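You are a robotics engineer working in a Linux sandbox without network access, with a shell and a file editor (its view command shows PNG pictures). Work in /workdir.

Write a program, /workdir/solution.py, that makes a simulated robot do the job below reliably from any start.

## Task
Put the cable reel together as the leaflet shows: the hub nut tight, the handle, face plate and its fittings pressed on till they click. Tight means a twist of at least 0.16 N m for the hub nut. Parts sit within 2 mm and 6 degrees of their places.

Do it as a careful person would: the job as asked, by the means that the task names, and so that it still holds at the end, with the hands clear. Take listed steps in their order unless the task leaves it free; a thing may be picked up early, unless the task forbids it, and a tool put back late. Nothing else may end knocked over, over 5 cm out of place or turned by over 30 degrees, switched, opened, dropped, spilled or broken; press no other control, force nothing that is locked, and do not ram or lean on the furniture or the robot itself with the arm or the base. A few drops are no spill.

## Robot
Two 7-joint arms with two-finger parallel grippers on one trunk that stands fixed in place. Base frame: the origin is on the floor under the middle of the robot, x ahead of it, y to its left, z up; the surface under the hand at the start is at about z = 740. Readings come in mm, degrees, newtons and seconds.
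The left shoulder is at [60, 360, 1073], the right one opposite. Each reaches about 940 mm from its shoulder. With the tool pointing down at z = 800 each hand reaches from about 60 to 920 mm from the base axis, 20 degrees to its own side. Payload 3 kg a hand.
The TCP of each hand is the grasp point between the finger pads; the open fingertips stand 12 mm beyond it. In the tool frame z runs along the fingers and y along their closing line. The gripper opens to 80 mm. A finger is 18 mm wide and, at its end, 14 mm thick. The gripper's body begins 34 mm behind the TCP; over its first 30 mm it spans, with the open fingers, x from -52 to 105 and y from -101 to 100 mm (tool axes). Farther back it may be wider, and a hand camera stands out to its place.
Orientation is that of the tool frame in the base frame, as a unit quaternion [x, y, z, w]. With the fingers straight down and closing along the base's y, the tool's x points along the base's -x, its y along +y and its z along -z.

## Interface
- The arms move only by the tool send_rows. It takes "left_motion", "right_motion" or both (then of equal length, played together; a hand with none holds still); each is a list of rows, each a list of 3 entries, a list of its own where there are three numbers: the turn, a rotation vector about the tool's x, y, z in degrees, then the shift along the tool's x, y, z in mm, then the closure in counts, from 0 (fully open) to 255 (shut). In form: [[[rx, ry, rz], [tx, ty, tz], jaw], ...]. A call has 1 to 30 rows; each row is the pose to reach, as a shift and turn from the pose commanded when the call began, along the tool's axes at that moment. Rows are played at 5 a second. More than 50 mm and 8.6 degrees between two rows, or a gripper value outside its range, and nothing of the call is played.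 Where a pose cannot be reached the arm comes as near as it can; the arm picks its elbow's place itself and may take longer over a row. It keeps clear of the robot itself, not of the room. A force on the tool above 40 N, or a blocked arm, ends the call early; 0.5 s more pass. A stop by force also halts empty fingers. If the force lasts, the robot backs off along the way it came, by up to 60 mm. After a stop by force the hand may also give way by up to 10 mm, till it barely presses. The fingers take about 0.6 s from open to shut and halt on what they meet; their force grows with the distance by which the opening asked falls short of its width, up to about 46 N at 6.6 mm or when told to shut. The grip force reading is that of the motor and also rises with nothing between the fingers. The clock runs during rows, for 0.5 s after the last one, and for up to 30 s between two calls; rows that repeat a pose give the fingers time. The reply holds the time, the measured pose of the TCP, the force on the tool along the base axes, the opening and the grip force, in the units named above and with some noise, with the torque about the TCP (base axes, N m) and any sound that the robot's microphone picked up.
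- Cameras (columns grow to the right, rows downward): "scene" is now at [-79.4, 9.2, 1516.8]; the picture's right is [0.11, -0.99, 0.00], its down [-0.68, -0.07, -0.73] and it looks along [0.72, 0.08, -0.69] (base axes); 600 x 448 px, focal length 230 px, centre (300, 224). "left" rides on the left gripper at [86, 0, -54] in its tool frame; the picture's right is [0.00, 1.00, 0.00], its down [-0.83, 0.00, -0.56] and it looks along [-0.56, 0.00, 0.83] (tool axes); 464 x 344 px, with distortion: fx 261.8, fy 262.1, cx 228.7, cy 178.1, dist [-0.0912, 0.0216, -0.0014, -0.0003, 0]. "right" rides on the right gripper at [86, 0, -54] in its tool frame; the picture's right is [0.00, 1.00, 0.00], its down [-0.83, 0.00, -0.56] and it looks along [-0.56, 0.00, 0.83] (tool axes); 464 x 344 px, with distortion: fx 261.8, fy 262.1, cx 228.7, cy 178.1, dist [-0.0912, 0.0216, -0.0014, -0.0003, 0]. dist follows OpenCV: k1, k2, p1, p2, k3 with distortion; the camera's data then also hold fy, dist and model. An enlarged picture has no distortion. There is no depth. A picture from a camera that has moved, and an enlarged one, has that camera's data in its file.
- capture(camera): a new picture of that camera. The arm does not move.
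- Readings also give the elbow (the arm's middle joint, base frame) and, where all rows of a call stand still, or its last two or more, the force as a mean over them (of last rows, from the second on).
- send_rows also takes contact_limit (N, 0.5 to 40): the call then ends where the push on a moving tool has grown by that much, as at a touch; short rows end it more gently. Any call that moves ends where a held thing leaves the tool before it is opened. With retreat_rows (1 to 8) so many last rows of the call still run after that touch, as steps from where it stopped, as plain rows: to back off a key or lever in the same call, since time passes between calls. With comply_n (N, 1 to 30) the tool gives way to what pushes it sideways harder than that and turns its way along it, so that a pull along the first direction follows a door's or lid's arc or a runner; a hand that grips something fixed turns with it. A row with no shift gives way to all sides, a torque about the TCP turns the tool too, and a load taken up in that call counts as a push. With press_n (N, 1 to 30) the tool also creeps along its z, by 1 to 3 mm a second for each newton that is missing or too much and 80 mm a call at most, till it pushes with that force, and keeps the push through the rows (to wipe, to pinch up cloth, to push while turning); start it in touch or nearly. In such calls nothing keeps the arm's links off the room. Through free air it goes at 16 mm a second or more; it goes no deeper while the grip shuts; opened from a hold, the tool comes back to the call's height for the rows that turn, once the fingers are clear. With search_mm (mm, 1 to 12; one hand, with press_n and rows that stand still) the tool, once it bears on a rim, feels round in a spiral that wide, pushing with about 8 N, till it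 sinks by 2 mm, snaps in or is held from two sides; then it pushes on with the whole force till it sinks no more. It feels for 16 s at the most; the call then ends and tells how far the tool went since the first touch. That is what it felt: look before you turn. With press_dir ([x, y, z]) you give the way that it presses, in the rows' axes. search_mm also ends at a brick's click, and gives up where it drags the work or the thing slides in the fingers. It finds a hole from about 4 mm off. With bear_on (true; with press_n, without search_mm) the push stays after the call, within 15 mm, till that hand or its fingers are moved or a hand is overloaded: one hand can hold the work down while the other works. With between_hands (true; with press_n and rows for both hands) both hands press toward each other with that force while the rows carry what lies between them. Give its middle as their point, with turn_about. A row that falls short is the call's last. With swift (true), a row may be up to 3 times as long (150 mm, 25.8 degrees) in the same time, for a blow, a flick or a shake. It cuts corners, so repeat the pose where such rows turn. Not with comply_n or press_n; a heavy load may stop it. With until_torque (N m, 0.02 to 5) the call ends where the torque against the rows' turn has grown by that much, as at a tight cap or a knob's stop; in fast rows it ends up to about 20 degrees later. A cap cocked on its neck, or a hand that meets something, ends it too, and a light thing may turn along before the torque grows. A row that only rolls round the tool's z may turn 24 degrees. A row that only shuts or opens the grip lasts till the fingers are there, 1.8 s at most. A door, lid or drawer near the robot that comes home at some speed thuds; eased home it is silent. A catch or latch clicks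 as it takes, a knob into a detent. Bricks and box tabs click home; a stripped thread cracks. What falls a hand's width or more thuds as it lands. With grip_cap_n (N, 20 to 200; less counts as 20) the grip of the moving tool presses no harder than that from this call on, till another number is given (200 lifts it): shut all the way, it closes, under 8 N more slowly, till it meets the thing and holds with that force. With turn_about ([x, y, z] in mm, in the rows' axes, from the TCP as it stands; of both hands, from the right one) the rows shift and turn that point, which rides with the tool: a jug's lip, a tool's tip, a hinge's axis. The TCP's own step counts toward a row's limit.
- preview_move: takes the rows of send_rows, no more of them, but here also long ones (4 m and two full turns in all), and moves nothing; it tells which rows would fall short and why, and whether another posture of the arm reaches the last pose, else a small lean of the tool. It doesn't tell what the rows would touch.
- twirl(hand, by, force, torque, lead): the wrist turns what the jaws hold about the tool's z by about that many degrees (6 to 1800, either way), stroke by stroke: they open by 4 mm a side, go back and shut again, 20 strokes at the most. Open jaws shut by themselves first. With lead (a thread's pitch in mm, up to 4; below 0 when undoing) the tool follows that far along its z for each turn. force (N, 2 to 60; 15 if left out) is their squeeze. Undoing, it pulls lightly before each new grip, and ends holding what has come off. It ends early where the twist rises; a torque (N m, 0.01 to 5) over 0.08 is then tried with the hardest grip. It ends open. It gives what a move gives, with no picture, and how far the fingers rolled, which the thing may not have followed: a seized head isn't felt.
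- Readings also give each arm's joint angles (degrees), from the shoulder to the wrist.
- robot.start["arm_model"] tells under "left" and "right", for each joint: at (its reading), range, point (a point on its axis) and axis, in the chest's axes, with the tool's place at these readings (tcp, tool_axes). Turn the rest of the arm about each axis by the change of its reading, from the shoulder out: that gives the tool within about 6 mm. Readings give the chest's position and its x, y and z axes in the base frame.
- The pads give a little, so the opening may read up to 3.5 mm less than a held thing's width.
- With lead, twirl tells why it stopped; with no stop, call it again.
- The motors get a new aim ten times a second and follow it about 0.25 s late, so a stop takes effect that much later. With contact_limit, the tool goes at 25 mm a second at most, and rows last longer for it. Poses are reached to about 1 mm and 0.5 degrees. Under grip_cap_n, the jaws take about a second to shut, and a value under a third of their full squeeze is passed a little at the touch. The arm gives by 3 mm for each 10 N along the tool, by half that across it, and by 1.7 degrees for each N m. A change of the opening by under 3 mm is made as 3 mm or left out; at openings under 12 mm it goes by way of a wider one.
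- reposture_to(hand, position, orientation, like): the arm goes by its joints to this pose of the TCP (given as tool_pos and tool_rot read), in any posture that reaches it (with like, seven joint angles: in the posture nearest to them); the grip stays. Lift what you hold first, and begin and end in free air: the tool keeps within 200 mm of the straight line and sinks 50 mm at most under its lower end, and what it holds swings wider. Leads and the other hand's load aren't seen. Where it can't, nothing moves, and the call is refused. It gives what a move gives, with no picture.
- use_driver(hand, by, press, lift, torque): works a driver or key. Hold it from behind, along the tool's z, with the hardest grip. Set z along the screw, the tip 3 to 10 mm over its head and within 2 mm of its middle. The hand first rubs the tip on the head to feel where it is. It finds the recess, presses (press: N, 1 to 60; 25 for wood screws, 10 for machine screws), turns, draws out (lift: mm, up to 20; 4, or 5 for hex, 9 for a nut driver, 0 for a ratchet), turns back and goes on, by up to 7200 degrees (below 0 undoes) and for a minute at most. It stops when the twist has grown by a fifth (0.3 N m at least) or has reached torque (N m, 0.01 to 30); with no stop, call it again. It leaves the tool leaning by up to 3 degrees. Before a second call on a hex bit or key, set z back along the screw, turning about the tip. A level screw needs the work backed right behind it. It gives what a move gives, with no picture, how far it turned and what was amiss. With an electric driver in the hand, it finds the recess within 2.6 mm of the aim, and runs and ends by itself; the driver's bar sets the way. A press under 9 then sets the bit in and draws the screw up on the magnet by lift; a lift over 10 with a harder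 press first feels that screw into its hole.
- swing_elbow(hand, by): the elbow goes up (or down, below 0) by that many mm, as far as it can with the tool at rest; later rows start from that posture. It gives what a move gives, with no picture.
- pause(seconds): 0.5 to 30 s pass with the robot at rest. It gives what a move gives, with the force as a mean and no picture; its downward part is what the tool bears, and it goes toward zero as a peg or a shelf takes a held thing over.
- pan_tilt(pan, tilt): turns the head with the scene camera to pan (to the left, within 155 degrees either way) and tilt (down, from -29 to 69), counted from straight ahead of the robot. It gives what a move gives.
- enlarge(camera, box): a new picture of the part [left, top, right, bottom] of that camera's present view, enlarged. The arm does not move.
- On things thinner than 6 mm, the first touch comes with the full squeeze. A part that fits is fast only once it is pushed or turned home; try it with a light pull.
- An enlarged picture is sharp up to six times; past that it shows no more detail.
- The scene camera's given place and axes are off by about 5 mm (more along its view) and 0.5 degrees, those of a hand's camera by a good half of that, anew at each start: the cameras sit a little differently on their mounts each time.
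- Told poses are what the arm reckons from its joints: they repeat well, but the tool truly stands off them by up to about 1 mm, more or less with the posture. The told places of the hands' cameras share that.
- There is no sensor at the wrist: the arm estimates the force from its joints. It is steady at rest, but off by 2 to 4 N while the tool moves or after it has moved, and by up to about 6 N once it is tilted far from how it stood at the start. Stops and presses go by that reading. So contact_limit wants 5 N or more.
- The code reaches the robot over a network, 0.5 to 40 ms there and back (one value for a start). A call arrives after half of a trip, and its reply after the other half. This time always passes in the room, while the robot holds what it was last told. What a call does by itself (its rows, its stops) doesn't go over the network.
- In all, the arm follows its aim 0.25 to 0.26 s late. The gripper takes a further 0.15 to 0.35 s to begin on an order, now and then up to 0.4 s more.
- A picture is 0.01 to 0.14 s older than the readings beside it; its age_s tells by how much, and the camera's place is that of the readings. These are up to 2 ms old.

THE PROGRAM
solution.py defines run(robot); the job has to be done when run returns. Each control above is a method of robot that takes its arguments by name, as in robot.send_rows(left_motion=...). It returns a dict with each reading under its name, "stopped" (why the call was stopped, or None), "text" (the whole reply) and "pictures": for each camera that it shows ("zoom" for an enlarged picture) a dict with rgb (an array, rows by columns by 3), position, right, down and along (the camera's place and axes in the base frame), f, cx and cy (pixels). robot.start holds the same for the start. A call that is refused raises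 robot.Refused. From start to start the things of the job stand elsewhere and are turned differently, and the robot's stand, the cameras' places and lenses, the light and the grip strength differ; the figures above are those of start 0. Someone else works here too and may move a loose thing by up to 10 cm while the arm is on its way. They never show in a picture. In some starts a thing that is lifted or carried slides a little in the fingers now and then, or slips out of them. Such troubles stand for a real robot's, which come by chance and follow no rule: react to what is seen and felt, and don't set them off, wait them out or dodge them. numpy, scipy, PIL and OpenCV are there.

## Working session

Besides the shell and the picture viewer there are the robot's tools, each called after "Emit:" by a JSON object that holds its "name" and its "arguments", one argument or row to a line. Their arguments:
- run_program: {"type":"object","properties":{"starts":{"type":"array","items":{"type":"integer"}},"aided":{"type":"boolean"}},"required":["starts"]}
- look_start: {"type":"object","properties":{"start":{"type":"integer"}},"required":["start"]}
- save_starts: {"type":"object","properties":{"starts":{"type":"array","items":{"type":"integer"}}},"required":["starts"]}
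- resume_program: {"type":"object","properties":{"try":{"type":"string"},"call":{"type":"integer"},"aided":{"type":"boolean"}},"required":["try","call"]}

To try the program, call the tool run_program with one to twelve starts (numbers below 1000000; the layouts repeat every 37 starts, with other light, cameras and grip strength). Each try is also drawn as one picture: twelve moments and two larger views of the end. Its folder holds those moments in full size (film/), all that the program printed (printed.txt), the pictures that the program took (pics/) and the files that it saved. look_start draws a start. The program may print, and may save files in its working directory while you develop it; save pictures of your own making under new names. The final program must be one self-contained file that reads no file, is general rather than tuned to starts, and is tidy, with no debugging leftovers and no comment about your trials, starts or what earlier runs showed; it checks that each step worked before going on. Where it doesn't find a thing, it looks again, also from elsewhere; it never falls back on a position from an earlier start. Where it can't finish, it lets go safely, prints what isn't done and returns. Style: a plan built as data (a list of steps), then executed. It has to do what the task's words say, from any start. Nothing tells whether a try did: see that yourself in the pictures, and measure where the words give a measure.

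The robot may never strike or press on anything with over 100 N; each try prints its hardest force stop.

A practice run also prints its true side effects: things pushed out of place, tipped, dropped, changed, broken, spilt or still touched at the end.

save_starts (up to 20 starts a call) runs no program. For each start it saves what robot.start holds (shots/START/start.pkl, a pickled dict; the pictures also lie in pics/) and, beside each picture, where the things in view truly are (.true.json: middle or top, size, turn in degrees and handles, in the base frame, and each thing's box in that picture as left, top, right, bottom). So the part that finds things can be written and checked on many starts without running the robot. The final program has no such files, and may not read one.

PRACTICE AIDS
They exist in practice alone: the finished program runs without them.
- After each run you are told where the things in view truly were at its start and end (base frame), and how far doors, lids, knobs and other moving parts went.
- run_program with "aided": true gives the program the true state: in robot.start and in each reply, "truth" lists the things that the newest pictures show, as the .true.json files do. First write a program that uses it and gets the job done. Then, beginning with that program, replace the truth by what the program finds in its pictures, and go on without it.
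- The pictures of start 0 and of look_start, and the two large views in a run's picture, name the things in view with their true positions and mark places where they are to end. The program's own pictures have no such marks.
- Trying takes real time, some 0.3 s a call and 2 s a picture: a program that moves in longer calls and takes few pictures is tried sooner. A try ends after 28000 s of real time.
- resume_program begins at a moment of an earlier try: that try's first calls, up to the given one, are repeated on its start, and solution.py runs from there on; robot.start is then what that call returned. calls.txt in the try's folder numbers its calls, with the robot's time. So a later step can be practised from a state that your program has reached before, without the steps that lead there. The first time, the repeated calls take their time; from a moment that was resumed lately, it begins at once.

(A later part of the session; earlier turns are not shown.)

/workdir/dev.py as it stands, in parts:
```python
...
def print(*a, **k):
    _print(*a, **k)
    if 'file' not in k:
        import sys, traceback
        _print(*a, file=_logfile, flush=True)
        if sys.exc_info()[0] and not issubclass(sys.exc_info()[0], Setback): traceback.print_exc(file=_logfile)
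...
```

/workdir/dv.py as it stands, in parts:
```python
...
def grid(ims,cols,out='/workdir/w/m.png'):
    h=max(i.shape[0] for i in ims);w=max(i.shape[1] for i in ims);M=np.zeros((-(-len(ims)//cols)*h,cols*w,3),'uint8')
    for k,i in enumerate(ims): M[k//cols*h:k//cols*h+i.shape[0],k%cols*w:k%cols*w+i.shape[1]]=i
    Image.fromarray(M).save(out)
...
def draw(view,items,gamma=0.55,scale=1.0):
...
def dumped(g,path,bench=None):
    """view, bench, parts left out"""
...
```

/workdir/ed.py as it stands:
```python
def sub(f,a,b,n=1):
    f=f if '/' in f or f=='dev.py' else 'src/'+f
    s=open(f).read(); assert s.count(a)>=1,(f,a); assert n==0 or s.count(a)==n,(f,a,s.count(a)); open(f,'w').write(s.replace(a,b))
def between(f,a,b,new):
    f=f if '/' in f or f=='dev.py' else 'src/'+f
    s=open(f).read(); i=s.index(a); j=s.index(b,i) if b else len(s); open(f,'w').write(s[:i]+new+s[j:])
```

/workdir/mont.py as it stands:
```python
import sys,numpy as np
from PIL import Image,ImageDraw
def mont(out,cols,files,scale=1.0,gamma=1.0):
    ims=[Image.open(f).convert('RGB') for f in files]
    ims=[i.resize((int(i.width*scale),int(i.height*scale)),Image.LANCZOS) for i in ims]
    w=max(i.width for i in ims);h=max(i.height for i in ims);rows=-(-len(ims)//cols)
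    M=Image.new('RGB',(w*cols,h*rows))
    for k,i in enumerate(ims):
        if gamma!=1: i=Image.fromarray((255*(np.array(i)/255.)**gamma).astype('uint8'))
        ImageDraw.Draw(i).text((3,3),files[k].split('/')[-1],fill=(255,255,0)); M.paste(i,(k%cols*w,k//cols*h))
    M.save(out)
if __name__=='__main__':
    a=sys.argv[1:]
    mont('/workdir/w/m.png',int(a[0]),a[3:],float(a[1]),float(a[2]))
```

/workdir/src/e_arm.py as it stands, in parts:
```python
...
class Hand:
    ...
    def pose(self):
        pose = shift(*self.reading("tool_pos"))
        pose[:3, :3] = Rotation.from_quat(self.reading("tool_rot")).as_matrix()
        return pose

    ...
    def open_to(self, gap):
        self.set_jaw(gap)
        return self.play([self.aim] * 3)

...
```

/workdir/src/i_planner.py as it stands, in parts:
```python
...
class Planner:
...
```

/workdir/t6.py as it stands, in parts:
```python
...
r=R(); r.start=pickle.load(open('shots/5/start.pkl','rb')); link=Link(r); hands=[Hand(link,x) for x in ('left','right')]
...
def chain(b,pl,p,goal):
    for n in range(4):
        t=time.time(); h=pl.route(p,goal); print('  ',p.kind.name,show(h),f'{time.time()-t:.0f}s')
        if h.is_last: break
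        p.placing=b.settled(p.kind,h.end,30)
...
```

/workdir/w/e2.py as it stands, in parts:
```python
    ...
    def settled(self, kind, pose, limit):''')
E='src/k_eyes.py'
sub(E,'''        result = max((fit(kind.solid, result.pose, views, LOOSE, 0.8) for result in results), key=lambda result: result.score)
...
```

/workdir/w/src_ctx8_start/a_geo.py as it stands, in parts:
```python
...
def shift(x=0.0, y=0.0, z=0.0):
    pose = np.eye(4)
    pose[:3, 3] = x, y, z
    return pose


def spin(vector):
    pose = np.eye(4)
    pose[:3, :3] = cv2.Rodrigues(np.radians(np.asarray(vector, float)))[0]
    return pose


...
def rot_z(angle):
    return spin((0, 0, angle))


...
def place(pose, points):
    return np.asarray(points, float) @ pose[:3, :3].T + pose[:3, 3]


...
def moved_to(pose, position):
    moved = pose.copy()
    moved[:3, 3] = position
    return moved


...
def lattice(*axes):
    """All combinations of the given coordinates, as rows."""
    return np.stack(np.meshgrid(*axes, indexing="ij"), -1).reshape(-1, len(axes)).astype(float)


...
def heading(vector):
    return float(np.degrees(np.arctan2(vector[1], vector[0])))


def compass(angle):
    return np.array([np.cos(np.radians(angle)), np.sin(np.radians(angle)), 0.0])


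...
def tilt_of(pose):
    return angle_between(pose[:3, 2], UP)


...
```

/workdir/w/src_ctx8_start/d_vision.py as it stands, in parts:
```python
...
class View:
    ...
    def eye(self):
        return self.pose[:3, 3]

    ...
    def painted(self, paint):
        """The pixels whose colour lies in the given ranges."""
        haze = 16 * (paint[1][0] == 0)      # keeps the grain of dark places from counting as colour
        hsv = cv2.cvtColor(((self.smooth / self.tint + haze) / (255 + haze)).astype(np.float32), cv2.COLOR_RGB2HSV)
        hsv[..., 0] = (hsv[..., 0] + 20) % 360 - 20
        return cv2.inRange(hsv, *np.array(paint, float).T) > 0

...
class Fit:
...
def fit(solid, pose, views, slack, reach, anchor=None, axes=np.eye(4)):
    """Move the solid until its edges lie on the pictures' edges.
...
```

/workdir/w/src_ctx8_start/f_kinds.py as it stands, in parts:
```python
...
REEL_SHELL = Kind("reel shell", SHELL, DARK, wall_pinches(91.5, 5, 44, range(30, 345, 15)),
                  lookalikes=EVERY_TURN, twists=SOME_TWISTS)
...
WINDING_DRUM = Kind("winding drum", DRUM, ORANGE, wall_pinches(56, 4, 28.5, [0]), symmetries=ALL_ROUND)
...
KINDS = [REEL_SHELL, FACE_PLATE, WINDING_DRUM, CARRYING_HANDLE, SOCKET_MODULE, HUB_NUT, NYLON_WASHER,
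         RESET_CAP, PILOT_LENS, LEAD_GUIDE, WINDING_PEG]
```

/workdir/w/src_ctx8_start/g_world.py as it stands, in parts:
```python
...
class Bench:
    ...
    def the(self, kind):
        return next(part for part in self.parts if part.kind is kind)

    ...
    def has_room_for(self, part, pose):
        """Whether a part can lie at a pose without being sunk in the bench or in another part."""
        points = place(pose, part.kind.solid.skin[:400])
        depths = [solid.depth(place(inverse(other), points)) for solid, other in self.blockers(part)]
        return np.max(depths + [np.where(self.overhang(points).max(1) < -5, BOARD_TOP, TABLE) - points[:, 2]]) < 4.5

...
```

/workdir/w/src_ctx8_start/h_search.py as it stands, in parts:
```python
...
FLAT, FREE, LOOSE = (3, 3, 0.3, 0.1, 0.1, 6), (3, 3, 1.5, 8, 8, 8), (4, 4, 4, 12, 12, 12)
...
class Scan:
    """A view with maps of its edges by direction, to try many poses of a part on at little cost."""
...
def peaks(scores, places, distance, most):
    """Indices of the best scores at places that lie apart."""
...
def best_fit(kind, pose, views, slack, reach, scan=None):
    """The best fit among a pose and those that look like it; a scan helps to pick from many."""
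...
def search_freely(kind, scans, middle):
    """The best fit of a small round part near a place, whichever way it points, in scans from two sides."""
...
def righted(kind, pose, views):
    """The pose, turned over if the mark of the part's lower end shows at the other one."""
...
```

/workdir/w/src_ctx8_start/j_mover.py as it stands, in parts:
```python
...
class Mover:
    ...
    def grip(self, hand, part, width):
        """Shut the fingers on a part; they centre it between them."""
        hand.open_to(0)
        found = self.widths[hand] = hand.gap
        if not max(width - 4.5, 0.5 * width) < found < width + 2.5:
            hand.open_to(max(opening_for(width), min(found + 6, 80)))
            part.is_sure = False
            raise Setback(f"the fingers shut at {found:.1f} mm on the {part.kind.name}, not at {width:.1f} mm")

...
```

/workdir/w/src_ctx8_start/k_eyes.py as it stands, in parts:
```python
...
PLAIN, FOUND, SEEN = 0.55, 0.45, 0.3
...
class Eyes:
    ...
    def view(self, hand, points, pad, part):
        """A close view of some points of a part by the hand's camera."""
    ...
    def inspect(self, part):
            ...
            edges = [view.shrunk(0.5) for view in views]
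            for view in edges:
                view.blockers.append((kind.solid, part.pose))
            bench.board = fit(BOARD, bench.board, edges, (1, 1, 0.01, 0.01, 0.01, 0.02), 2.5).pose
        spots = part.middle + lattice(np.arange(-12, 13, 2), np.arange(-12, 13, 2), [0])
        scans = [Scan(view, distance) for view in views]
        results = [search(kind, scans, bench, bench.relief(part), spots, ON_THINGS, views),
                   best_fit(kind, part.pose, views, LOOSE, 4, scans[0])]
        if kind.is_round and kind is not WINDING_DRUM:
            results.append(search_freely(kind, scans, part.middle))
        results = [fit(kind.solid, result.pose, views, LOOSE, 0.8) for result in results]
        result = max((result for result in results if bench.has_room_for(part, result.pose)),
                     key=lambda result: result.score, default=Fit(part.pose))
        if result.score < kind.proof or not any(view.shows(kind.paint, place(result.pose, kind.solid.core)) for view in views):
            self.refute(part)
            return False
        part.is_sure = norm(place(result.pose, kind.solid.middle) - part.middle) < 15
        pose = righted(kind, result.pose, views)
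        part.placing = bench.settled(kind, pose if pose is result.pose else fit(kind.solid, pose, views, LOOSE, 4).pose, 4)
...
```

```bash
cd /workdir; cat src/h_search.py
```

```text
# ---------------------------------------------------------------- searching pictures for parts

DIRECTIONS = 8      # of edges, told apart in a search
# Slack of a part on a level, of one that may lean, and of one that is seen from two sides.
FLAT, FREE, LOOSE = (3, 3, 0.3, 0.1, 0.1, 6), (3, 3, 1.5, 8, 8, 8), (4, 4, 4, 12, 12, 12)


@dataclass
class Lie:
    """How a part that is searched for may lie."""
    ceiling: float              # of its lowest point
    slack: tuple = None         # of its fit, if that is the same everywhere
    may_tilt: bool = False


ON_BENCH, ON_THINGS, ANYHOW = Lie(BOARD_TOP + 3), Lie(BOARD_TOP + 95, LOOSE), Lie(BOARD_TOP + 95, LOOSE, may_tilt=True)


@functools.cache
def template(solid, direction):
    """Edge points, with their tangents, that show from a direction; in no order."""
    eye = solid.middle + 350 * unit(direction)
    edges = np.random.default_rng(0).permutation(solid.outline(eye))[:max(int(9 * solid.radius), 200)]
    return edges[~solid.hides(edges[:, :3], eye)]


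def stitched(pictures, pose, blockers):
    """One view out of enlarged pictures that were taken from the same place."""
    f = max(picture["f"] for picture in pictures)
    corners = np.array([(corner * np.array(p["rgb"].shape[1::-1]) - (p["cx"], p["cy"])) * f / p["f"]
                        for p in pictures for corner in (0, 1)])
    centre, size = -corners.min(0), np.ptp(corners, axis=0).astype(int)
    total = 0
    for picture in pictures:
        scale, (height, width) = f / picture["f"], picture["rgb"].shape[:2]
        warp = np.c_[scale * np.eye(2), centre - 0.5 - scale * (np.array([picture["cx"], picture["cy"]]) - 0.5)]
        weight = np.outer(*(np.minimum(np.bartlett(length) + 0.002, 0.4) for length in (height, width)))[..., None]
        tile = (np.dstack([picture["rgb"], np.ones((height, width))]) * weight).astype(np.float32)
        total = total + cv2.warpAffine(tile, warp, size, flags=cv2.INTER_CUBIC)
    rgb = np.clip(total[..., :3] / np.maximum(total[..., 3:], 1e-9), 0, 255)
    return View({"rgb": rgb, "f": f, "cx": centre[0], "cy": centre[1]}, pose, blockers)


def board_in(view):
    """Where, in a view from afar, a grey mat of the board's size is bordered on all sides by wood."""
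    step, band = 4.0, 22.0
    xs, ys = np.arange(100, 1300, step), np.arange(-900, 1000, step)
    pixels = view.project(lattice(xs, ys, [BOARD_TOP]))[0].reshape(len(xs), len(ys), 2)
    red, green, blue = np.moveaxis(np.log(view.sample(pixels) + 8), 2, 0)
    greyness = np.clip(blue - red - np.maximum(2 * green - red - blue, 0), -0.9, 0.3)
    spans = [np.arange(-half - 120, half + 121, step) for half in BOARD_HALF]
    grid, found = lattice(*spans, [0]).reshape(len(spans[0]), -1, 3), []
    for yaw in np.arange(-15, 15.1, 1.5):
        local, sides = place(rot_z(-yaw), grid), []
        for axis, sign in itertools.product((0, 1), SIDES):
            beyond = sign * local[..., axis] - BOARD_HALF[axis] + MAT_INSET
            strip = (abs(beyond) < band) & (abs(local[..., 1 - axis]) < BOARD_HALF[1 - axis] - band)
            inner, outer = strip & (beyond < 0), strip & (beyond >= 0)
            sides.append(cv2.filter2D(greyness, -1, inner / inner.sum() - outer / outer.sum()))
        scores = np.mean(np.sqrt(np.maximum(sides, 0)), 0) ** 2
        row, column = np.unravel_index(scores.argmax(), scores.shape)
        found.append(Fit(shift(xs[row], ys[column], BOARD_TOP) @ rot_z(yaw), float(scores.max())))
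    return max(found, key=lambda result: result.score)


def tint_of(view, board):
    """The colour cast of a view, from the board's grey mat."""
    points = place(board, lattice(*(np.arange(20 - half, half - 20, 10) for half in BOARD_HALF), [0]))
    colours = view.sample(view.project(points[view.sees(points)])[0][None])[0] + 1
    return np.median(colours / colours.mean(1, keepdims=True), 0) if len(colours) > 100 else np.ones(3, np.float32)


def board_near(pose, views):
    """The board's pose, from the edges of its mat and its rim."""
    rough = fit(BOARD, pose, views, (15, 15, 0.01, 0.01, 0.01, 2), 16).pose
    seeds = [rough @ shift(x, y) for x in (-5, 0, 5) for y in (-5, 0, 5)]
    return max((fit(BOARD, seed, views, (5, 5, 0.01, 0.01, 0.01, 0.5), 3) for seed in seeds), key=lambda result: result.score)


class Scan:
    """A view with maps of its edges by direction, to try many poses of a part on at little cost."""

    def __init__(self, source, distance=None):
        self.source = copy.copy(source)
        self.view = view = source if distance is None else source.shrunk(min(1.6 * distance / source.f, 1))
        self.covered = np.zeros(view.rgb.shape[:2], bool)
        dx, dy = (cv2.Sobel(view.smooth, -1, *order, ksize=5, scale=1 / 64) for order in ((1, 0), (0, 1)))
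        normals = [compass(180 * k / DIRECTIONS)[:2].astype(np.float32) for k in range(DIRECTIONS)]
        slopes, light, maps = [contrast(x * dx + y * dy) for x, y in normals], view.smooth.mean(2), []
        for k, (normal, slope) in enumerate(zip(normals, slopes)):
            profile = [cv2.warpAffine(slope, np.c_[np.eye(2), step * normal], view.size, borderMode=cv2.BORDER_REPLICATE)
                       for step in (-3, -1, 0, 1, 3)]
            sharp = (view.sharpness(*profile, light) * (slope > 2.2 * slopes[k - DIRECTIONS // 2])).astype(np.float32)
            maps.append(np.max([weight * cv2.dilate(sharp, cv2.getStructuringElement(cv2.MORPH_ELLIPSE, (size, size)))
                                for size, weight in ((3, 1.0), (5, 0.8), (7, 0.45))], 0))
        self.maps, self.own_blockers = np.array(maps), source.blockers
        if distance is None:
            for solid, pose in view.blockers:
                self.cover(solid, pose)

    def allow_for(self, things, keep_surfaces):
        """Let known things stand in the way; unless something may lie on them, leave out all that shows of them."""
        self.source.blockers = self.own_blockers + things
        for solid, pose in () if keep_surfaces else things:
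            self.cover(solid, pose)

    def cover(self, solid, pose):
        """Leave out what shows of a known thing."""
        mask = np.zeros(self.covered.shape, np.uint8)
        pixels, depth = self.view.project(place(pose, solid.skin))
        mask.reshape(-1)[self.index(pixels)] = 1
        size = 2 * int(solid.step * self.view.f / max(depth.min(), 40) + 1.5) + 1
        self.covered |= cv2.dilate(mask, cv2.getStructuringElement(cv2.MORPH_ELLIPSE, (size, size))) > 0
        self.maps[:, self.covered] = 0.25

    def index(self, pixels):
        whole = np.clip((pixels + 0.5).astype(int), 0, self.view.size - 1)
        return whole[..., 1] * self.view.size[0] + whole[..., 0]

    def indices(self, middles, offsets):
        """Pixel indices of the offsets from each of the middles."""
        turn, (width, height) = self.view.pose[:3, :3], self.view.size
        a, b = ((middles - self.view.eye) @ turn).astype(np.float32), (offsets @ turn).astype(np.float32)
        scale = np.float32(self.view.f) / (a[:, 2, None] + b[:, 2])
        columns, rows = (((a[:, k, None] + b[:, k]) * scale + np.float32(self.view.centre[k] + 0.5)).astype(np.int32) for k in (0, 1))
        return np.clip(rows, 0, height - 1) * width + np.clip(columns, 0, width - 1)

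    def scores(self, solid, turn, middles, count, paint=None):
        """How well the picture's edges, and its colours if given, agree with the solid at each of the middles."""
        middle, turn = middles.mean(0), turn[:3, :3]
        edges = template(solid, tuple(np.round(4 * unit(self.view.eye - middle) @ turn)))
        offsets, tangents = (edges[:count, :3] - solid.middle) @ turn.T, edges[:count, 3:] @ turn.T
        along_x, along_y = (self.view.project(middle + offsets + tangents)[0] - self.view.project(middle + offsets)[0]).T
        layers = np.round(np.arctan2(along_x, -along_y) * DIRECTIONS / np.pi).astype(int) % DIRECTIONS
        scores = np.ones(len(middles))
        if paint is not None:
            scores = np.clip(2.2 * paint.take(self.indices(middles, (solid.core - solid.middle) @ turn.T)).mean(1) - 0.9, 0, 1)
        live = scores > 0.3
        scores[live] *= self.maps.take(self.indices(middles[live], offsets) + layers * self.covered.size).mean(1)
        return scores * live

    def likely(self, kind, spots, paint):
        """Which spots have the part's colour and some edge within its reach."""
        pixels, depth = self.view.project(spots)
        wanted = ((pixels > 8) & (pixels < self.view.size - 8)).all(1) & (depth > 40)
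        for mask in (paint, self.maps.max(0) > 0.6):
            distance = cv2.distanceTransform((~mask).astype(np.uint8), cv2.DIST_L2, 3)
            wanted &= distance.take(self.index(pixels)) < (0.6 * kind.solid.radius + 5) * self.view.f / depth
        return spots[wanted]

    def candidates(self, kind, bench, relief, spots, lie):
        """Likely poses of a part that rests over one of the spots, each as score, pose and this scan."""
        paint, solid, found = self.view.painted(kind.paint) & ~self.covered, kind.solid, []
        spots = self.likely(kind, np.c_[spots[:, :2], np.minimum(relief.height(spots), lie.ceiling) + solid.middle[2]], paint)
        patches = np.unique(spots[:, :2] // 90, axis=0, return_inverse=True)[1]
        for patch in (spots[patches == number] for number in np.unique(patches)):
            for turn, middles, odds in resting_places(kind, bench, relief, patch, lie):
                scores = odds * self.scores(solid, turn, middles, 56, paint)
                found += [(scores[k], shift(*middles[k]) @ turn @ shift(*-solid.middle), self)
                          for k in peaks(scores, middles, solid.radius if kind.is_round else 9, 3)]
        return found


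def peaks(scores, places, distance, most):
    """Indices of the best scores at places that lie apart."""
    scores, chosen = scores.copy(), []
    while len(chosen) < most and len(scores) and scores.max() > 0.2:
        chosen.append(int(scores.argmax()))
        scores[np.linalg.norm(places - places[chosen[-1]], axis=1) < distance] = 0
    return chosen


def resting_places(kind, bench, relief, spots, lie):
    """Each way in which a part can rest over some spots, also leaning on the board's edge: turn, middles, odds."""
    solid = kind.solid
    hull, step = solid.creases[::len(solid.creases) // 60 + 1, :3] - solid.middle, np.degrees(3.6 / solid.radius)
    turns = [(rot_z(yaw) @ stance, 1.0 if number == 0 or kind.count > 2 else 0.9)
             for number, (stance, period) in enumerate(kind.stances) if period is not None
             for yaw in np.linspace(0, period, int(period / step) + 1, endpoint=False)]
    is_even, tilted = min(relief.room(spots).min(), -bench.overhang(spots).max()) > solid.radius, []
    if lie.may_tilt and not is_even:
        hull = np.vstack([hull, solid.skin[:int(2 * solid.radius)] - solid.middle])
        pace, most = (2 * step, 35 + step) if len(turns) < 25 else (3 * step, 27)
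        tilts = [tilt for tilt in pace * lattice(range(-9, 10), range(-9, 10), [0]) if 0 < norm(tilt) < most]
        tilted = [(spin(tilt) @ turn, 0.9 * odds) for tilt in tilts for turn, odds in turns]

    def dropped(turn, places):
        offsets = hull @ turn[:3, :3].T
        return (relief.height(places[:, None] + offsets * (0.9, 0.9, 1)) - offsets[:, 2]).max(1), -offsets[:, 2].min()

    for turn, odds in turns + tilted:
        height, rise = dropped(turn, spots[:1] if is_even else spots)
        height = height + np.zeros(len(spots))
        below = height - rise < lie.ceiling
        if below.any():
            yield turn, np.c_[spots[:, :2], height][below], odds
    lean = np.degrees(np.arcsin(min((BOARD_TOP - TABLE) / solid.radius, 0.7)))
    for axis in range(2) if lean > 15 else ():
        edge = spots[abs(bench.overhang(spots)[:, axis] - 2) < 0.5 * solid.radius]
        if len(edge):
            outward = bench.board[:3, axis] * np.sign((edge[0] - bench.board[:3, 3]) @ bench.board[:3, axis])
            for (turn, odds), angle in itertools.product(turns, (0.8 * lean, 1.3 * lean)):
                turn = spin(angle * np.cross(UP, outward)) @ turn
                height, rise = dropped(turn, edge)
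                touches = abs(height - rise - TABLE - 2.1) < 2
                if touches.any():
                    yield turn, np.c_[edge[:, :2], height - 1][touches], odds


def slack_of(kind, pose, bench):
    near_edge = bench.overhang(place(pose, kind.solid.middle)).max() > -0.3 * kind.solid.radius
    return FREE if near_edge or kind.stance_of(pose)[1] > 3 else FLAT


def best_fit(kind, pose, views, slack, reach, scan=None):
    """The best fit among a pose and those that look like it; a scan helps to pick from many."""
    first = fit(kind.solid, pose, views, slack, reach)
    others = [first.pose @ change for change in kind.lookalikes]
    if scan is not None and len(others) > 5:
        others.sort(key=lambda other: -scan.scores(kind.solid, other, place(other, [kind.solid.middle]), 900)[0])
    fits = [first] + [fit(kind.solid, other, views, slack, 0.6 * reach) for other in others[:5]]
    return max(fits, key=lambda result: result.score)


def search(kind, scans, bench, relief, spots, lie, views=None):
    """The best fit of a part that rests over one of the spots; in the views, or else in one scan."""
    guesses = [guess for scan in scans for guess in scan.candidates(kind, bench, relief, spots, lie)]
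    if not guesses:
        return Fit(np.eye(4))
    scores, poses = (np.array([guess[k] for guess in guesses]) for k in (0, 1))
    radius, middles, found = kind.solid.radius, poses[:, :3, :3] @ kind.solid.middle + poses[:, :3, 3], []
    traits = np.c_[middles, radius * poses[:, :3, 2], radius * poses[:, :3, 0] * (not kind.is_round)]
    for peak in peaks(scores, middles, 1.1 * radius, 4):
        nearby = (np.linalg.norm(middles - middles[peak], axis=1) < 0.6 * radius) & (scores > 0.7 * scores.max())
        for k in peaks(scores * nearby, traits, min(0.3 * radius, 10), 4):
            score, pose, scan = guesses[k]
            result = best_fit(kind, pose, views or [scan.source], lie.slack or slack_of(kind, pose, bench), 3, scan)
            found.append(Fit(result.pose, 0.75 * result.score + 0.25 * score, result.points))
    return max(found, key=lambda result: result.score)


def search_freely(kind, scans, middle):
    """The best fit of a small round part near a place, whichever way it points, in scans from two sides."""
    solid, paints = kind.solid, [scan.view.painted(kind.paint) for scan in scans]
    middles, scores, poses = middle + lattice(*(np.arange(-half, half + 1, 2) for half in (12, 12, 8))), [], []
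    for number, height in enumerate(np.linspace(-1, 1, 260)):
        turn = rot_z(137.5 * number) @ rot_y(np.degrees(np.arccos(height)))
        agreement = np.sqrt(np.prod([scan.scores(solid, turn, middles, 56, paint) for scan, paint in zip(scans, paints)], 0))
        scores.append(agreement.max())
        poses.append(shift(*middles[agreement.argmax()]) @ turn @ shift(*-solid.middle))
    fits = [best_fit(kind, poses[k], [scan.source for scan in scans], LOOSE, 3)
            for k in peaks(np.array(scores), np.array(poses)[:, :3, 2], 0.4, 4)]
    return max(fits, key=lambda result: result.score, default=Fit(np.eye(4)))


def righted(kind, pose, views):
    """The pose, turned over if the mark of the part's lower end shows at the other one."""
    votes, mark = 0.0, kind.mark
    for view, side in itertools.product(views if mark else (), SIDES):
        end = pose @ shift(z=max(side, 0) * kind.solid.high[2])
        facing = side * end[:3, 2] @ unit(view.eye - end[:3, 3])
        rings = [place(end, [radius * compass(angle) for radius in radii for angle in range(0, 360, 20)])
                 for radii in (mark.inner, mark.outer)]
        if facing > mark.facing and view.sees(rings[0]).mean() > 0.7:
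            inner, outer = (mark.tone(view.sample(view.project(points)[0][None])[0]) for points in rings)
            votes += side * facing * np.clip(np.log(np.percentile(outer, 35) / np.median(inner)) - 0.25, -0.25, 0.4)
    return pose @ turned_over(kind.solid) if votes > 0.03 else pose


def spots_on(bench, kind):
    """Places on the board and on the table around it, whose front edge leaves room for small parts only."""
    step, front = 2.5 if kind.solid.radius < 40 else 3.5, 24 if kind.solid.radius < 25 else 0
    lows, highs = BOARD_HALF + (front, 75), BOARD_HALF + (35, 75)
    return place(bench.board, lattice(*(np.arange(-low, high, step) for low, high in zip(lows, highs)), [0]))
```

```bash
cd /workdir; d=runs/033_start89; python mont.py 3 0.9 1 $d/v016* $d/v017* $d/v022* $d/v023* $d/v040* $d/v048*; cat src/c_parts.py | sed -n 1,50p
```

```text
# ---------------------------------------------------------------- the shapes of the parts and of the hand

SIDES = (-1, 1)
PEG_PINS = [73.5 * compass(angle)[:2] for angle in (90, 210, 330)]
CAP_PIN, LENS_PIN = (-50.3, 22.1), (50.3, 22.1)
LOBE = [(0, 0)] + [radius * compass(angle)[:2] for radius, angle in ((14.3, -18), (15.8, -9), (15.8, 9), (14.3, 18))]


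def ring(inner, outer, height, inner_bevel, outer_bevel):
    a, b = inner_bevel, outer_bevel
    return Lathe([(inner + a, 0), (outer - b, 0), (outer, b), (outer, height - b),
                  (outer - b, height), (inner + a, height), (inner, height - a), (inner, a)])


def blind_hole(depth):
    return [tube(0, 3.4, 0.6, depth, cut=True), Lathe([(0, 0), (4, 0), (3.4, 0.6), (0, 0.6)], cut=True)]


SHELL = Solid([tube(89, 94, 8, 52), block(80, 96, -14, 14, 8, 52, cut=True), tube(0, 94, 0, 8),
               stud(7, 8, 31, 0.8), stud(4, 31, 45.2, 1)]
              + [block(86, 94, s * 14, s * 20, 8, 51.5) for s in SIDES]
              + [block(s * 36.2, s * 53.7, -112.8, -73, 0, 15.8) for s in SIDES]
              + [square(s * 45, -105, 6, 15.8, 30.8) for s in SIDES], 2.0)
HANDLE = Solid([block(-52.4, 52.4, -25, -9.3, 0, 16.2)]
               + [block(s * 37, s * 53, -9.3, 24.4, 0, 17) for s in SIDES]
               + [square(s * 45, 17.4, 6.9, 0, 17, cut=True) for s in SIDES], 1.5)
GUIDE = Solid([block(-8.5, 8.5, -19, 19, 0, 42.6), Posed(tube(0, 4.25, -8.5, 8.5, cut=True), shift(z=21.3) @ rot_y(90))]
              + [block(-4.45, 4.45, s * 13.55, s * 19, 0, 42.6, cut=True) for s in SIDES], 1.5)
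WASHER = Solid([ring(7.4, 18, 8, 1, 0.5)], 1.5)
DRUM = Solid([tube(7.4, 77.7, 0, 4.4), tube(54, 58, 4.4, 36.6), tube(7.4, 13.8, 4.4, 8.6)], 2.0)
NUT = Solid([Posed(Prism(LOBE, 4, 14.25), rot_z(angle)) for angle in range(0, 360, 36)]
            + [tube(0, 13.8, 4, 14.25), tube(0, 8.8, 0, 4), tube(0, 4.2, 0.8, 14.25, cut=True),
               Lathe([(0, 0), (5, 0), (4.2, 0.8), (0, 0.8)], cut=True)], 1.2)
PLATE = Solid([tube(0, 94, 6.6, 16.6), tube(84, 88, 0, 6.6), square(0, 0, 58.5, 16.6, 24.6),
               square(0, 0, 51.6, 6.6, 24.6, cut=True), block(-22.3, 22.3, -62.4, -42, 16.6, 16.9)]
              + [stud(3, 16.6, 25.7, 0.5, pin) for pin in PEG_PINS]
              + [stud(2.9, 16.6, 23.6, 0.5, pin) for pin in (CAP_PIN, LENS_PIN)], 2.0)
SOCKET = Solid([square(0, 0, 58.9, 17, 24.3), square(0, 0, 50, 0, 17), block(-2.55, 2.55, 6.5, 15.7, 17, 24.3, cut=True)]
               + [block(s * 7.35, s * 15, -13.8, -8.6, 17, 24.3, cut=True) for s in SIDES], 1.5)
CAP = Solid([stud(8, 0, 11, 1.2), *blind_hole(8)], 0.8)
PEG = Solid([stud(7, 0, 24, 1.2), *blind_hole(12)], 0.8)

BOARD_HALF, MAT_INSET = np.array([180.0, 400.0]), 5.5       # x away from the robot, y to its left
BOARD = Solid([block(*(s * (half - inset) for half in BOARD_HALF for s in SIDES), low, high)
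               for inset, low, high in ((0, -9.5, -0.3), (MAT_INSET, -0.3, 0))], 4.0)

PAD_CENTRE, PAD_HALF, FINGERTIP = 3.3, 8.75, 12.0       # in the tool's frame
PAD_OUTLINE = [(-8.75, -5.4), (8.75, -5.4), (8.75, 9.6), (5.45, FINGERTIP), (-5.45, FINGERTIP), (-8.75, 9.6)]
```

View /workdir/w/m.png

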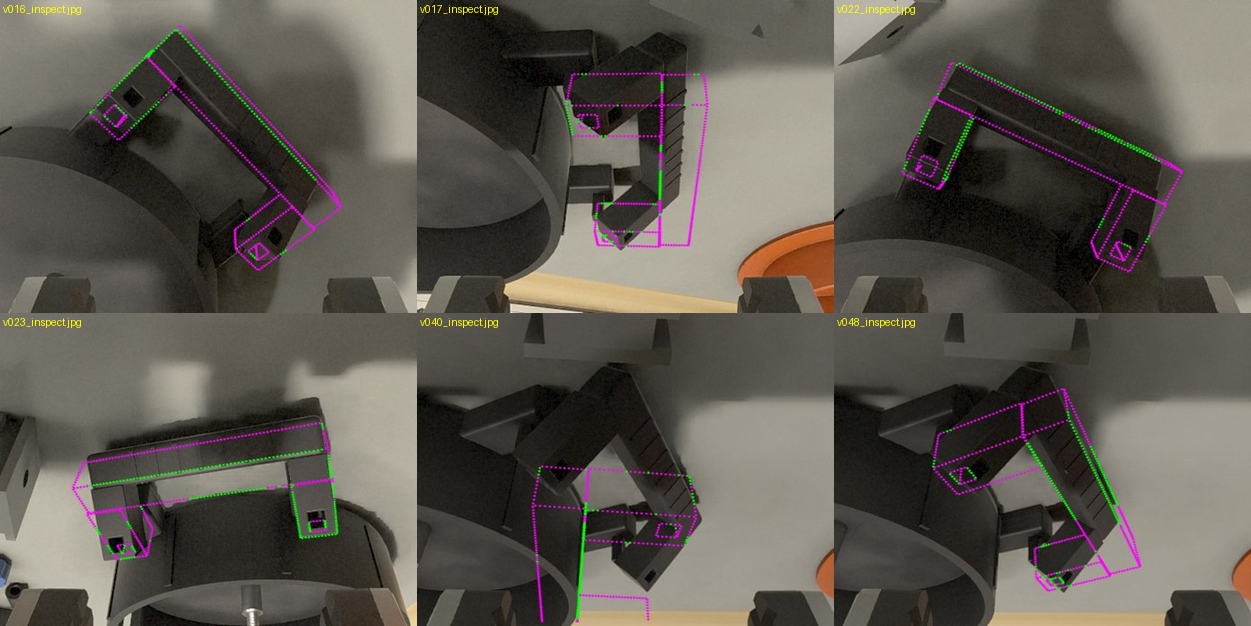

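```bash
cd /workdir; grep -n "40 N" -B8 -A6 runs/033_start91/dev.log | cut -c1-230; echo; grep -n "hand was stopped" -B6 -A22 runs/033_start91/dev.log | cut -c1-230
```

```text
157-[446 t826]   inspected winding peg True [ 667.1 -418.   756.5] [ 671.7 -419.9  756.5] tilt 90
158-[446 t826]  take winding peg right price 8.7 last False width 14.0 lean 50 40 [ 671.7 -419.9  756.5] [ 720.  -360.3  749.9]
159-[452 t854]   see winding peg  0.84/167 [ 0.1  0.2 -0.1] [ 0.  -0.   0.1] v062
160-[458 t863]   grip 12.5 [ 1.8 -2.3  4.2]
161-[465 t874]   see winding peg held 0.91/72 [-0.1  0.3  0.1] [-0.3 -0.5 -0. ] v063
162-[466 t876]   release winding peg [ 720.3 -359.8  761.6] [ 1.2 -0.9  2.3]
163-[468 t879]  take winding peg right price 0.0 last True width 14.0 lean 0 0 [ 720.2 -359.8  761.5] [728.2 -97.5 813.2]
164-[471 t899]   see winding peg  0.79/184 [-0.   0.3 -0.2] [-0.  -0.  -2.3] v064
165:[477 t906]     send_rows r  stopped in row 1 (right hand): the force on the tool passed its limit at 40 N (the readings are from after the stop)  [ 720.3 -359.3  768.4] F [-0.2 -0.8  0.5] Mz 0.08 gap 12.7
166-[477 t906]   grip 12.7 [-0.2 -0.8  0.5]
167-[478 t907]     send_rows r  stopped in row 3 (right hand): the held thing left the tool  [ 720.3 -359.6  777. ] F [-0.6 -1.   0.5] Mz -0.02 gap 12.6
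168-fit the winding peg: the right hand was stopped: stopped in row 3 (right hand): the held thing left the tool; the commanded pose is now the measured one
169-[482 t910]   see winding peg held 0.28/95 [-0.4  0.3 -0.8] [-0.8 -0.5 -0. ] v065
170-[483 t913]   release winding peg [ 731.2 -350.   762.1] [0.1 1.5 0.4]
171-[491 t926]   see face plate  0.72/1458 [-0.4 -0.2 -0.1] [-0.1  0.1 -0. ] v066

162-[466 t876]   release winding peg [ 720.3 -359.8  761.6] [ 1.2 -0.9  2.3]
163-[468 t879]  take winding peg right price 0.0 last True width 14.0 lean 0 0 [ 720.2 -359.8  761.5] [728.2 -97.5 813.2]
164-[471 t899]   see winding peg  0.79/184 [-0.   0.3 -0.2] [-0.  -0.  -2.3] v064
165-[477 t906]     send_rows r  stopped in row 1 (right hand): the force on the tool passed its limit at 40 N (the readings are from after the stop)  [ 720.3 -359.3  768.4] F [-0.2 -0.8  0.5] Mz 0.08 gap 12.7
166-[477 t906]   grip 12.7 [-0.2 -0.8  0.5]
167-[478 t907]     send_rows r  stopped in row 3 (right hand): the held thing left the tool  [ 720.3 -359.6  777. ] F [-0.6 -1.   0.5] Mz -0.02 gap 12.6
168:fit the winding peg: the right hand was stopped: stopped in row 3 (right hand): the held thing left the tool; the commanded pose is now the measured one
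169-[482 t910]   see winding peg held 0.28/95 [-0.4  0.3 -0.8] [-0.8 -0.5 -0. ] v065
170-[483 t913]   release winding peg [ 731.2 -350.   762.1] [0.1 1.5 0.4]
171-[491 t926]   see face plate  0.72/1458 [-0.4 -0.2 -0.1] [-0.1  0.1 -0. ] v066
172-[498 t946]   search winding peg things 0s 0.75 [ 730.9 -350.   760.8] tilt 0 head -22 yaw -5 ['v067', 'v068']
173-[498 t946]   inspected winding peg True [ 731.1 -350.1  761.5] [ 730.9 -350.   761.5] tilt 0
174-[498 t946]  take winding peg right price 0.0 last True width 14.0 lean 0 0 [ 730.9 -350.   761.5] [727.8 -97.7 813.1]
175-[501 t960]   see winding peg  0.82/184 [-0.6 -0.3 -0.1] [-0.1 -0.  -2.7] v069
176-[505 t966]   grip 12.9 [-0.6  0.1  2.2]
177-[510 t973]   see winding peg held 0.74/106 [ 0.4  0.1 -0.2] [-0.2  0.3  0. ] v070
178-[512 t974]   see face plate  0.73/1098 [0.2 0.3 0.3] [ 0.  -0.1  0. ] v071
179-[515 t980]     send_rows r {'contact_limit': 6} stopped in row 5 (right hand): TOUCH  [728.6 -97.9 839.2] F [-0.5  0.5  1.9] Mz 0.04 gap 12.7
180-[516 t982]     send_rows r {'press_n': 18}   [728.9 -97.9 837.5] F [-2.2 -1.1 16.8] Mz 0.0 gap 12.7
181-[517 t983]     send_rows r {'press_n': 30}  ['heard: snap'] [729.1 -97.8 832.6] F [-2.6 -1.5 29. ] Mz 0.07 gap 12.9
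182-[518 t985]   release winding peg [ 1.5 74.4 16.8] [ 0.3 -0.3  4.6]
183-[523 t991]   see winding peg  0.79/184 [-1.5 -0.3  0.7] [-0.9  0.3  0. ] v072
184-[523 t991] STEP fit the winding peg cpu 176
185-[530 t1008]   search winding peg things 0s 0.69 [ 528.8 -406.1  755.4] tilt 90 head 25 yaw 114 ['v073', 'v074']
186-[530 t1008]   inspected winding peg True [ 526.5 -403.8  756.4] [ 528.8 -406.2  755.4] tilt 90
187-[530 t1008]  take winding peg right price 10.6 last False width 14.0 lean 50 30 [ 528.8 -406.2  755.4] [ 601.4 -202.6  751.5]
188-[534 t1023]   see winding peg  0.76/167 [-0.3  0.   0.4] [-0.2  0.4  0.2] v075
189-[537 t1028]   grip 12.6 [-2.1  0.   3.8]
190-[542 t1036]   see winding peg held 0.93/76 [-0.  -0.1  0.5] [-0.1  0.1 -0. ] v076
```

```bash
cd /workdir; cat src/d_vision.py | sed -n 85,143p; cat dv.py | head -60; cat inj.py
```

```text
    def shows(self, paint, points):
        """Whether a fair share of the points have that colour."""
        return self.sample(self.project(points)[0][None], self.painted(paint).astype(np.float32)).mean() > 0.3


@dataclass
class Fit:
    pose: np.ndarray
    score: float = 0.0      # share of the expected edge points that lie on an edge of the picture
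    points: int = 0

    @property
    def evidence(self):
        """How many more points lie on edges than would by chance."""
        return self.points * (self.score - 0.25)


def fit(solid, pose, views, slack, reach, anchor=None, axes=np.eye(4)):
    """Move the solid until its edges lie on the pictures' edges.

    slack: how far it may lie from the anchor (shifts along the axes, turns about them); reach: first search width.
    """
    anchor = pose if anchor is None else anchor
    spring = np.kron(np.eye(2), axes[:3, :3]) / np.asarray(slack, float)
    stiffness = spring @ spring.T
    scales = [view.f / view.project(place(pose, solid.middle))[1] for view in views]
    result = Fit(pose)
    for share in (1.0, 0.45, 0.2, 0.0):
        found = []
        for view, scale in zip(views, scales):
            points, pixels, normals = view.outline(solid, pose)
            if len(points):
                width = max(share * reach * scale, 2.0)
                offsets, strength = view.edges_near(pixels, normals, int(width) + 1)
                found.append((view, points, normals, (pixels * normals).sum(1)[:, None] + offsets, strength, width))
        if not found:
            return result
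        for narrowing in (0.6, 0.5, 0.4, 0.33, 0.27):
            pivot, hits = place(pose, solid.middle), []
            away = np.r_[pivot - place(anchor, solid.middle), turn_between(anchor, pose)]
            matrix, pull = stiffness, -stiffness @ away
            for view, points, normals, lines, strength, width in found:
                world = place(pose, points)
                pixels, depth = view.project(world)
                gaps, spread = lines - (pixels * normals).sum(1)[:, None], max(narrowing * width, 0.9)
                liking = strength * np.exp(-0.5 * (gaps / spread) ** 2)
                total = liking.sum(1)
                gap, weight = (liking * gaps).sum(1) / (total + 1e-9), total / (total + 0.15) * 0.3 / spread ** 2
                outward = ((pixels - view.centre) * normals).sum(1, keepdims=True)
                by_shift = np.c_[view.f * normals, -outward] / depth[:, None] @ view.pose[:3, :3].T
                rows = np.c_[by_shift, np.radians(np.cross(world - pivot, by_shift))]
                matrix, pull = matrix + rows.T * weight @ rows, pull + rows.T @ (weight * gap)
                tolerance = np.maximum(1.2, 0.22 * view.f / depth)[:, None]
                hits.append((strength * np.exp(-0.5 * (gaps / tolerance) ** 2)).max(1))
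            pose = nudged(pose, 1.3 * np.linalg.solve(matrix, pull), pivot)
        hits = np.concatenate(hits)
        result = Fit(pose, float(hits.mean()), len(hits))
    return result
"""dev helpers: load the sources, load saved pictures, draw overlays"""
import glob,json,sys,numpy as np,cv2
from PIL import Image
def load(*names):
    g={}
    for f in sorted(glob.glob('/workdir/src/*.py')):
        if not names or f.split('/')[-1][0] in names: exec(compile(open(f).read(),f,'exec'),g)
    return g
def pic(path):
    d=json.load(open(path+'.json')); d={k:(np.array(v) if isinstance(v,list) else v) for k,v in d.items()}
    d['rgb']=np.array(Image.open(path+'.png').convert('RGB')); return d
def back(d,u,v,z):
    r=d['along']+d['right']*(u-d['cx'])/d['f']+d['down']*(v-d['cy'])/d['f']
    return d['position']+r*(z-d['position'][2])/r[2]
def ortho(d,c,z,half,yaw=0,n=700,gamma=0.6,grid=10):
    a=np.radians(yaw); s=np.linspace(-half,half,n); X,Y=np.meshgrid(s,-s)
    P=np.stack([c[0]+X*np.cos(a)-Y*np.sin(a),c[1]+X*np.sin(a)+Y*np.cos(a),X*0+z],-1)-d['position']
    zz=P@d['along']; u=d['cx']+d['f']*(P@d['right'])/zz; v=d['cy']+d['f']*(P@d['down'])/zz
    im=cv2.remap(d['rgb'],u.astype('f4'),v.astype('f4'),cv2.INTER_CUBIC); im=(255*(im/255.)**gamma).astype('uint8')
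    for g in np.arange(-(half//grid)*grid,half,grid):
        k=int(round((g+half)/(2*half)*(n-1)))
        im[k,::4]=(0,255,0); im[::4,k]=(0,255,0); cv2.putText(im,str(int(g)),(k,10),0,0.35,(255,255,0)); cv2.putText(im,str(int(-g)),(0,k),0,0.35,(255,255,0))
    return im
def grid(ims,cols,out='/workdir/w/m.png'):
    h=max(i.shape[0] for i in ims);w=max(i.shape[1] for i in ims);M=np.zeros((-(-len(ims)//cols)*h,cols*w,3),'uint8')
    for k,i in enumerate(ims): M[k//cols*h:k//cols*h+i.shape[0],k%cols*w:k%cols*w+i.shape[1]]=i
    Image.fromarray(M).save(out)
def campose(d):
    P=np.eye(4); M=np.c_[d['right'],d['down'],d['along']]; U,_,Vt=np.linalg.svd(M); P[:3,:3]=U@Vt; P[:3,3]=d['position']; return P
def draw(view,items,gamma=0.55,scale=1.0):
    im=(255*(view.rgb/255.)**gamma).astype('uint8')
    if scale!=1: im=cv2.resize(im,None,fx=scale,fy=scale,interpolation=cv2.INTER_CUBIC)
    for solid,pose in items:
        pts,px,n=view.outline(solid,pose)
        if not len(px): continue
        o,s=view.edges_near(px,n,3); hit=(s*np.exp(-0.5*(o/1.2)**2)).max(1)
        for p,h in zip(px,hit):
            q=((p+0.5)*scale-0.5)*16
            cv2.circle(im,(int(q[0]),int(q[1])),10,(0,255,0) if h>0.4 else (255,0,255),-1,cv2.LINE_AA,4)
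    return im
def dumped(g,path,bench=None):
    """view, bench, parts left out"""
    import pickle
    d=pickle.load(open(path,'rb')); d['rgb']=cv2.imdecode(d['png'],1)
    K={k.name:k for k in g['KINDS']}; b=g['Bench'](); b.board=d['board']; out=[]
    for name,pose,host,held,without in d['parts']:
        b.parts.append(g['Part'](K[name],pose))
        if without: out.append(b.parts[-1])
    v=g['View'](d,d['pose'],[(g['fingers'](round(d['gap'])),d['tool'])]+(b.blockers(*out) if 'view' in path else []),d['tint'])
    return v,b,out,d


# ---- development only: let go of some parts in mid-air, to practise finding them again
import random as _random
_INJ = dict(rng=None, done=set(), share=None)
_ODDS = {'reel shell': 0, 'carrying handle': .35, 'lead guide': .35, 'nylon washer': .3, 'winding drum': .4, 'hub nut': .35, 'face plate': .45,
         'socket module': .45, 'reset cap': .3, 'pilot lens': .3, 'winding peg': .25}
@_wrap(Fitter, 'aim_at')
def _(old, self, part, host, tool):
    rng = _INJ['rng'] = _INJ['rng'] or _random.Random(repr(self.link.robot.start['left_tool_pos']) + repr(self.link.robot.start['pictures']['left']['f']))
    key = (part.kind.name, sum(p.kind is part.kind and p.host is not None for p in self.bench.parts))
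    if key not in _INJ['done']:
        _INJ['done'].add(key)
        if rng.random() < _ODDS[part.kind.name]:
            _INJ['share'] = rng.uniform(0.4, 1.0)
    try: return old(self, part, host, tool)
    finally: _INJ['share'] = None
@_wrap(Hand, 'play')
def _(old, self, poses, **options):
    if _INJ['share'] and len(poses) > 4 and norm((poses[-1] - self.aim)[:2, 3]) > 50 and len(poses) <= 30:
        k, _INJ['share'] = max(int(_INJ['share'] * (len(poses) - 1)) - 2, 0), None
        back, gap = inverse(self.aim), self.gap
        rows = [[turn_between(np.eye(4), back @ p).tolist(), (back @ p)[:3, 3].tolist(), self.jaw if n < k else max(int(255 * (1 - (gap + 16) / 80)), 0)]
                for n, p in enumerate(poses[:k + 4])]
        self.link.call('send_rows', **{f'{self.side}_motion': rows}); self.aim = self.pose
        _log('LET GO at', self.pose[:3, 3])
        self.move(shift(z=25) @ self.aim); self.open_to(0)
        return 'let go'
    return old(self, poses, **options)
```

```bash
cd /workdir; cat > e1.py <<'E'
from ed import *
between('src/h_search.py','def search_freely(','def righted(','''def search_freely(kind, scans, guess):
    """The best fit of a part near a pose, however it leans, in scans from two sides; the smaller it is, the more it may."""
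    solid, paints = kind.solid, [scan.view.painted(kind.paint) for scan in scans]
    spans = (12, 12, np.clip(solid.radius // 3, 8, 16))
    middles = place(guess, solid.middle) + lattice(*(np.arange(-half, half + 1, 2) for half in spans))
    widest, scores, poses = np.radians(min(3600 / solid.radius, 180)), [], []
    for number, height in enumerate(np.linspace(np.cos(widest), 1, 260)):
        tilt = spin(np.degrees(np.arccos(height)) * compass(137.5 * number))
        for yaw in [0] if kind.is_round else np.arange(-2, 3) * 300 / solid.radius:
            turn = tilt @ rot_z(yaw) @ moved_to(guess, 0)
            agreement = np.sqrt(np.prod([scan.scores(solid, turn, middles, 56, paint) for scan, paint in zip(scans, paints)], 0))
            scores.append(agreement.max())
            poses.append(shift(*middles[agreement.argmax()]) @ turn @ shift(*-solid.middle))
    fits = [best_fit(kind, poses[k], [scan.source for scan in scans], LOOSE, 3)
            for k in peaks(np.array(scores), np.array(poses)[:, :3, 2], widest / 8, 4)]
    return max(fits, key=lambda result: result.score, default=Fit(np.eye(4)))


''')
sub('k_eyes.py','''        if kind.is_round and kind is not WINDING_DRUM:
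            results.append(search_freely(kind, scans, part.middle))
''','''        if kind.solid.radius < 25 or max(result.score for result in results) < FOUND:
            results.append(search_freely(kind, scans, part.pose))
''')
sub('j_mover.py','''        hand.open_to(0)
        found = self.widths[hand] = hand.gap
        if not max(''','''        stopped = hand.open_to(0)
        found = self.widths[hand] = hand.gap
        if stopped or not max(''')
E
python e1.py; python build.py dev.py; cat > t8.py <<'E'
from t6 import *
print({k.name:round(k.solid.radius) for k in KINDS})
fs=sorted(glob.glob('runs/033_start89/d*_view.pkl')); print([f[-13:-9] for f in fs[8:26]])
for a,c in ((110,113),(132,135),(209,212)):
    pick=[min(fs,key=lambda f:abs(int(f[-13:-9])-n)) for n in (a,c)]
    L=[dv.dumped(g,f) for f in pick]; views=[l[0] for l in L]; b=L[0][1]; part=L[0][2][0]; kind=part.kind
    scans=[Scan(v,135+kind.solid.radius) for v in views]; t=time.time(); r=search_freely(kind,scans,part.pose)
    r2=fit(kind.solid,r.pose,views,LOOSE,.8)
    print(pick,f'{time.time()-t:.0f}s',r.score,r2.score,place(r2.pose,kind.solid.middle),tilt_of(r2.pose),heading(r2.pose[:3,0]),b.has_room_for(part,r2.pose))
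    if r2.score>.4: keep=r2,views,b,part
r2,views,b,part=keep
dv.grid([dv.draw(v,[(kind.solid,r2.pose)]) for v in views],2)
part.placing=r2.pose; pl=Planner(b,hands); chain(b,pl,part,b.the(REEL_SHELL).pose@shift(0,-122.4,16.8))
E
python t8.py
```

```text
2523 lines
{'reel shell': 119, 'face plate': 94, 'winding drum': 80, 'carrying handle': 59, 'socket module': 43, 'hub nut': 17, 'nylon washer': 18, 'reset cap': 10, 'pilot lens': 10, 'lead guide': 30, 'winding peg': 14}
['0089', '0092', '0107', '0110', '0113', '0132', '0135', '0138', '0141', '0144', '0147', '0209', '0212', '0215', '0218', '0221', '0224', '0227']
['runs/033_start89/d0110_view.pkl', 'runs/033_start89/d0113_view.pkl'] 8s 0.5934813434882591 0.5933719186740668 [672.5  66.7 773.3] 44.48148639571711 -156.55827500840212 True
['runs/033_start89/d0132_view.pkl', 'runs/033_start89/d0135_view.pkl'] 6s 0.5602123634398394 0.5557303408944342 [672.7  66.5 773.4] 44.71060726651424 -156.62736820970952 True
['runs/033_start89/d0209_view.pkl', 'runs/033_start89/d0212_view.pkl'] 6s 0.6154017950089461 0.614506451382114 [672.6  67.  773.5] 44.36596916918648 -156.52440066955538 True
   carrying handle left 12.3 last False w 16.0 lean 44 0 endtilt 0 [660.5 149.6 749.9] 1s
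   carrying handle left 1.5 last True w 15.7 lean 0 0 endtilt 0 [674.   60.9 766.3] 0s
```

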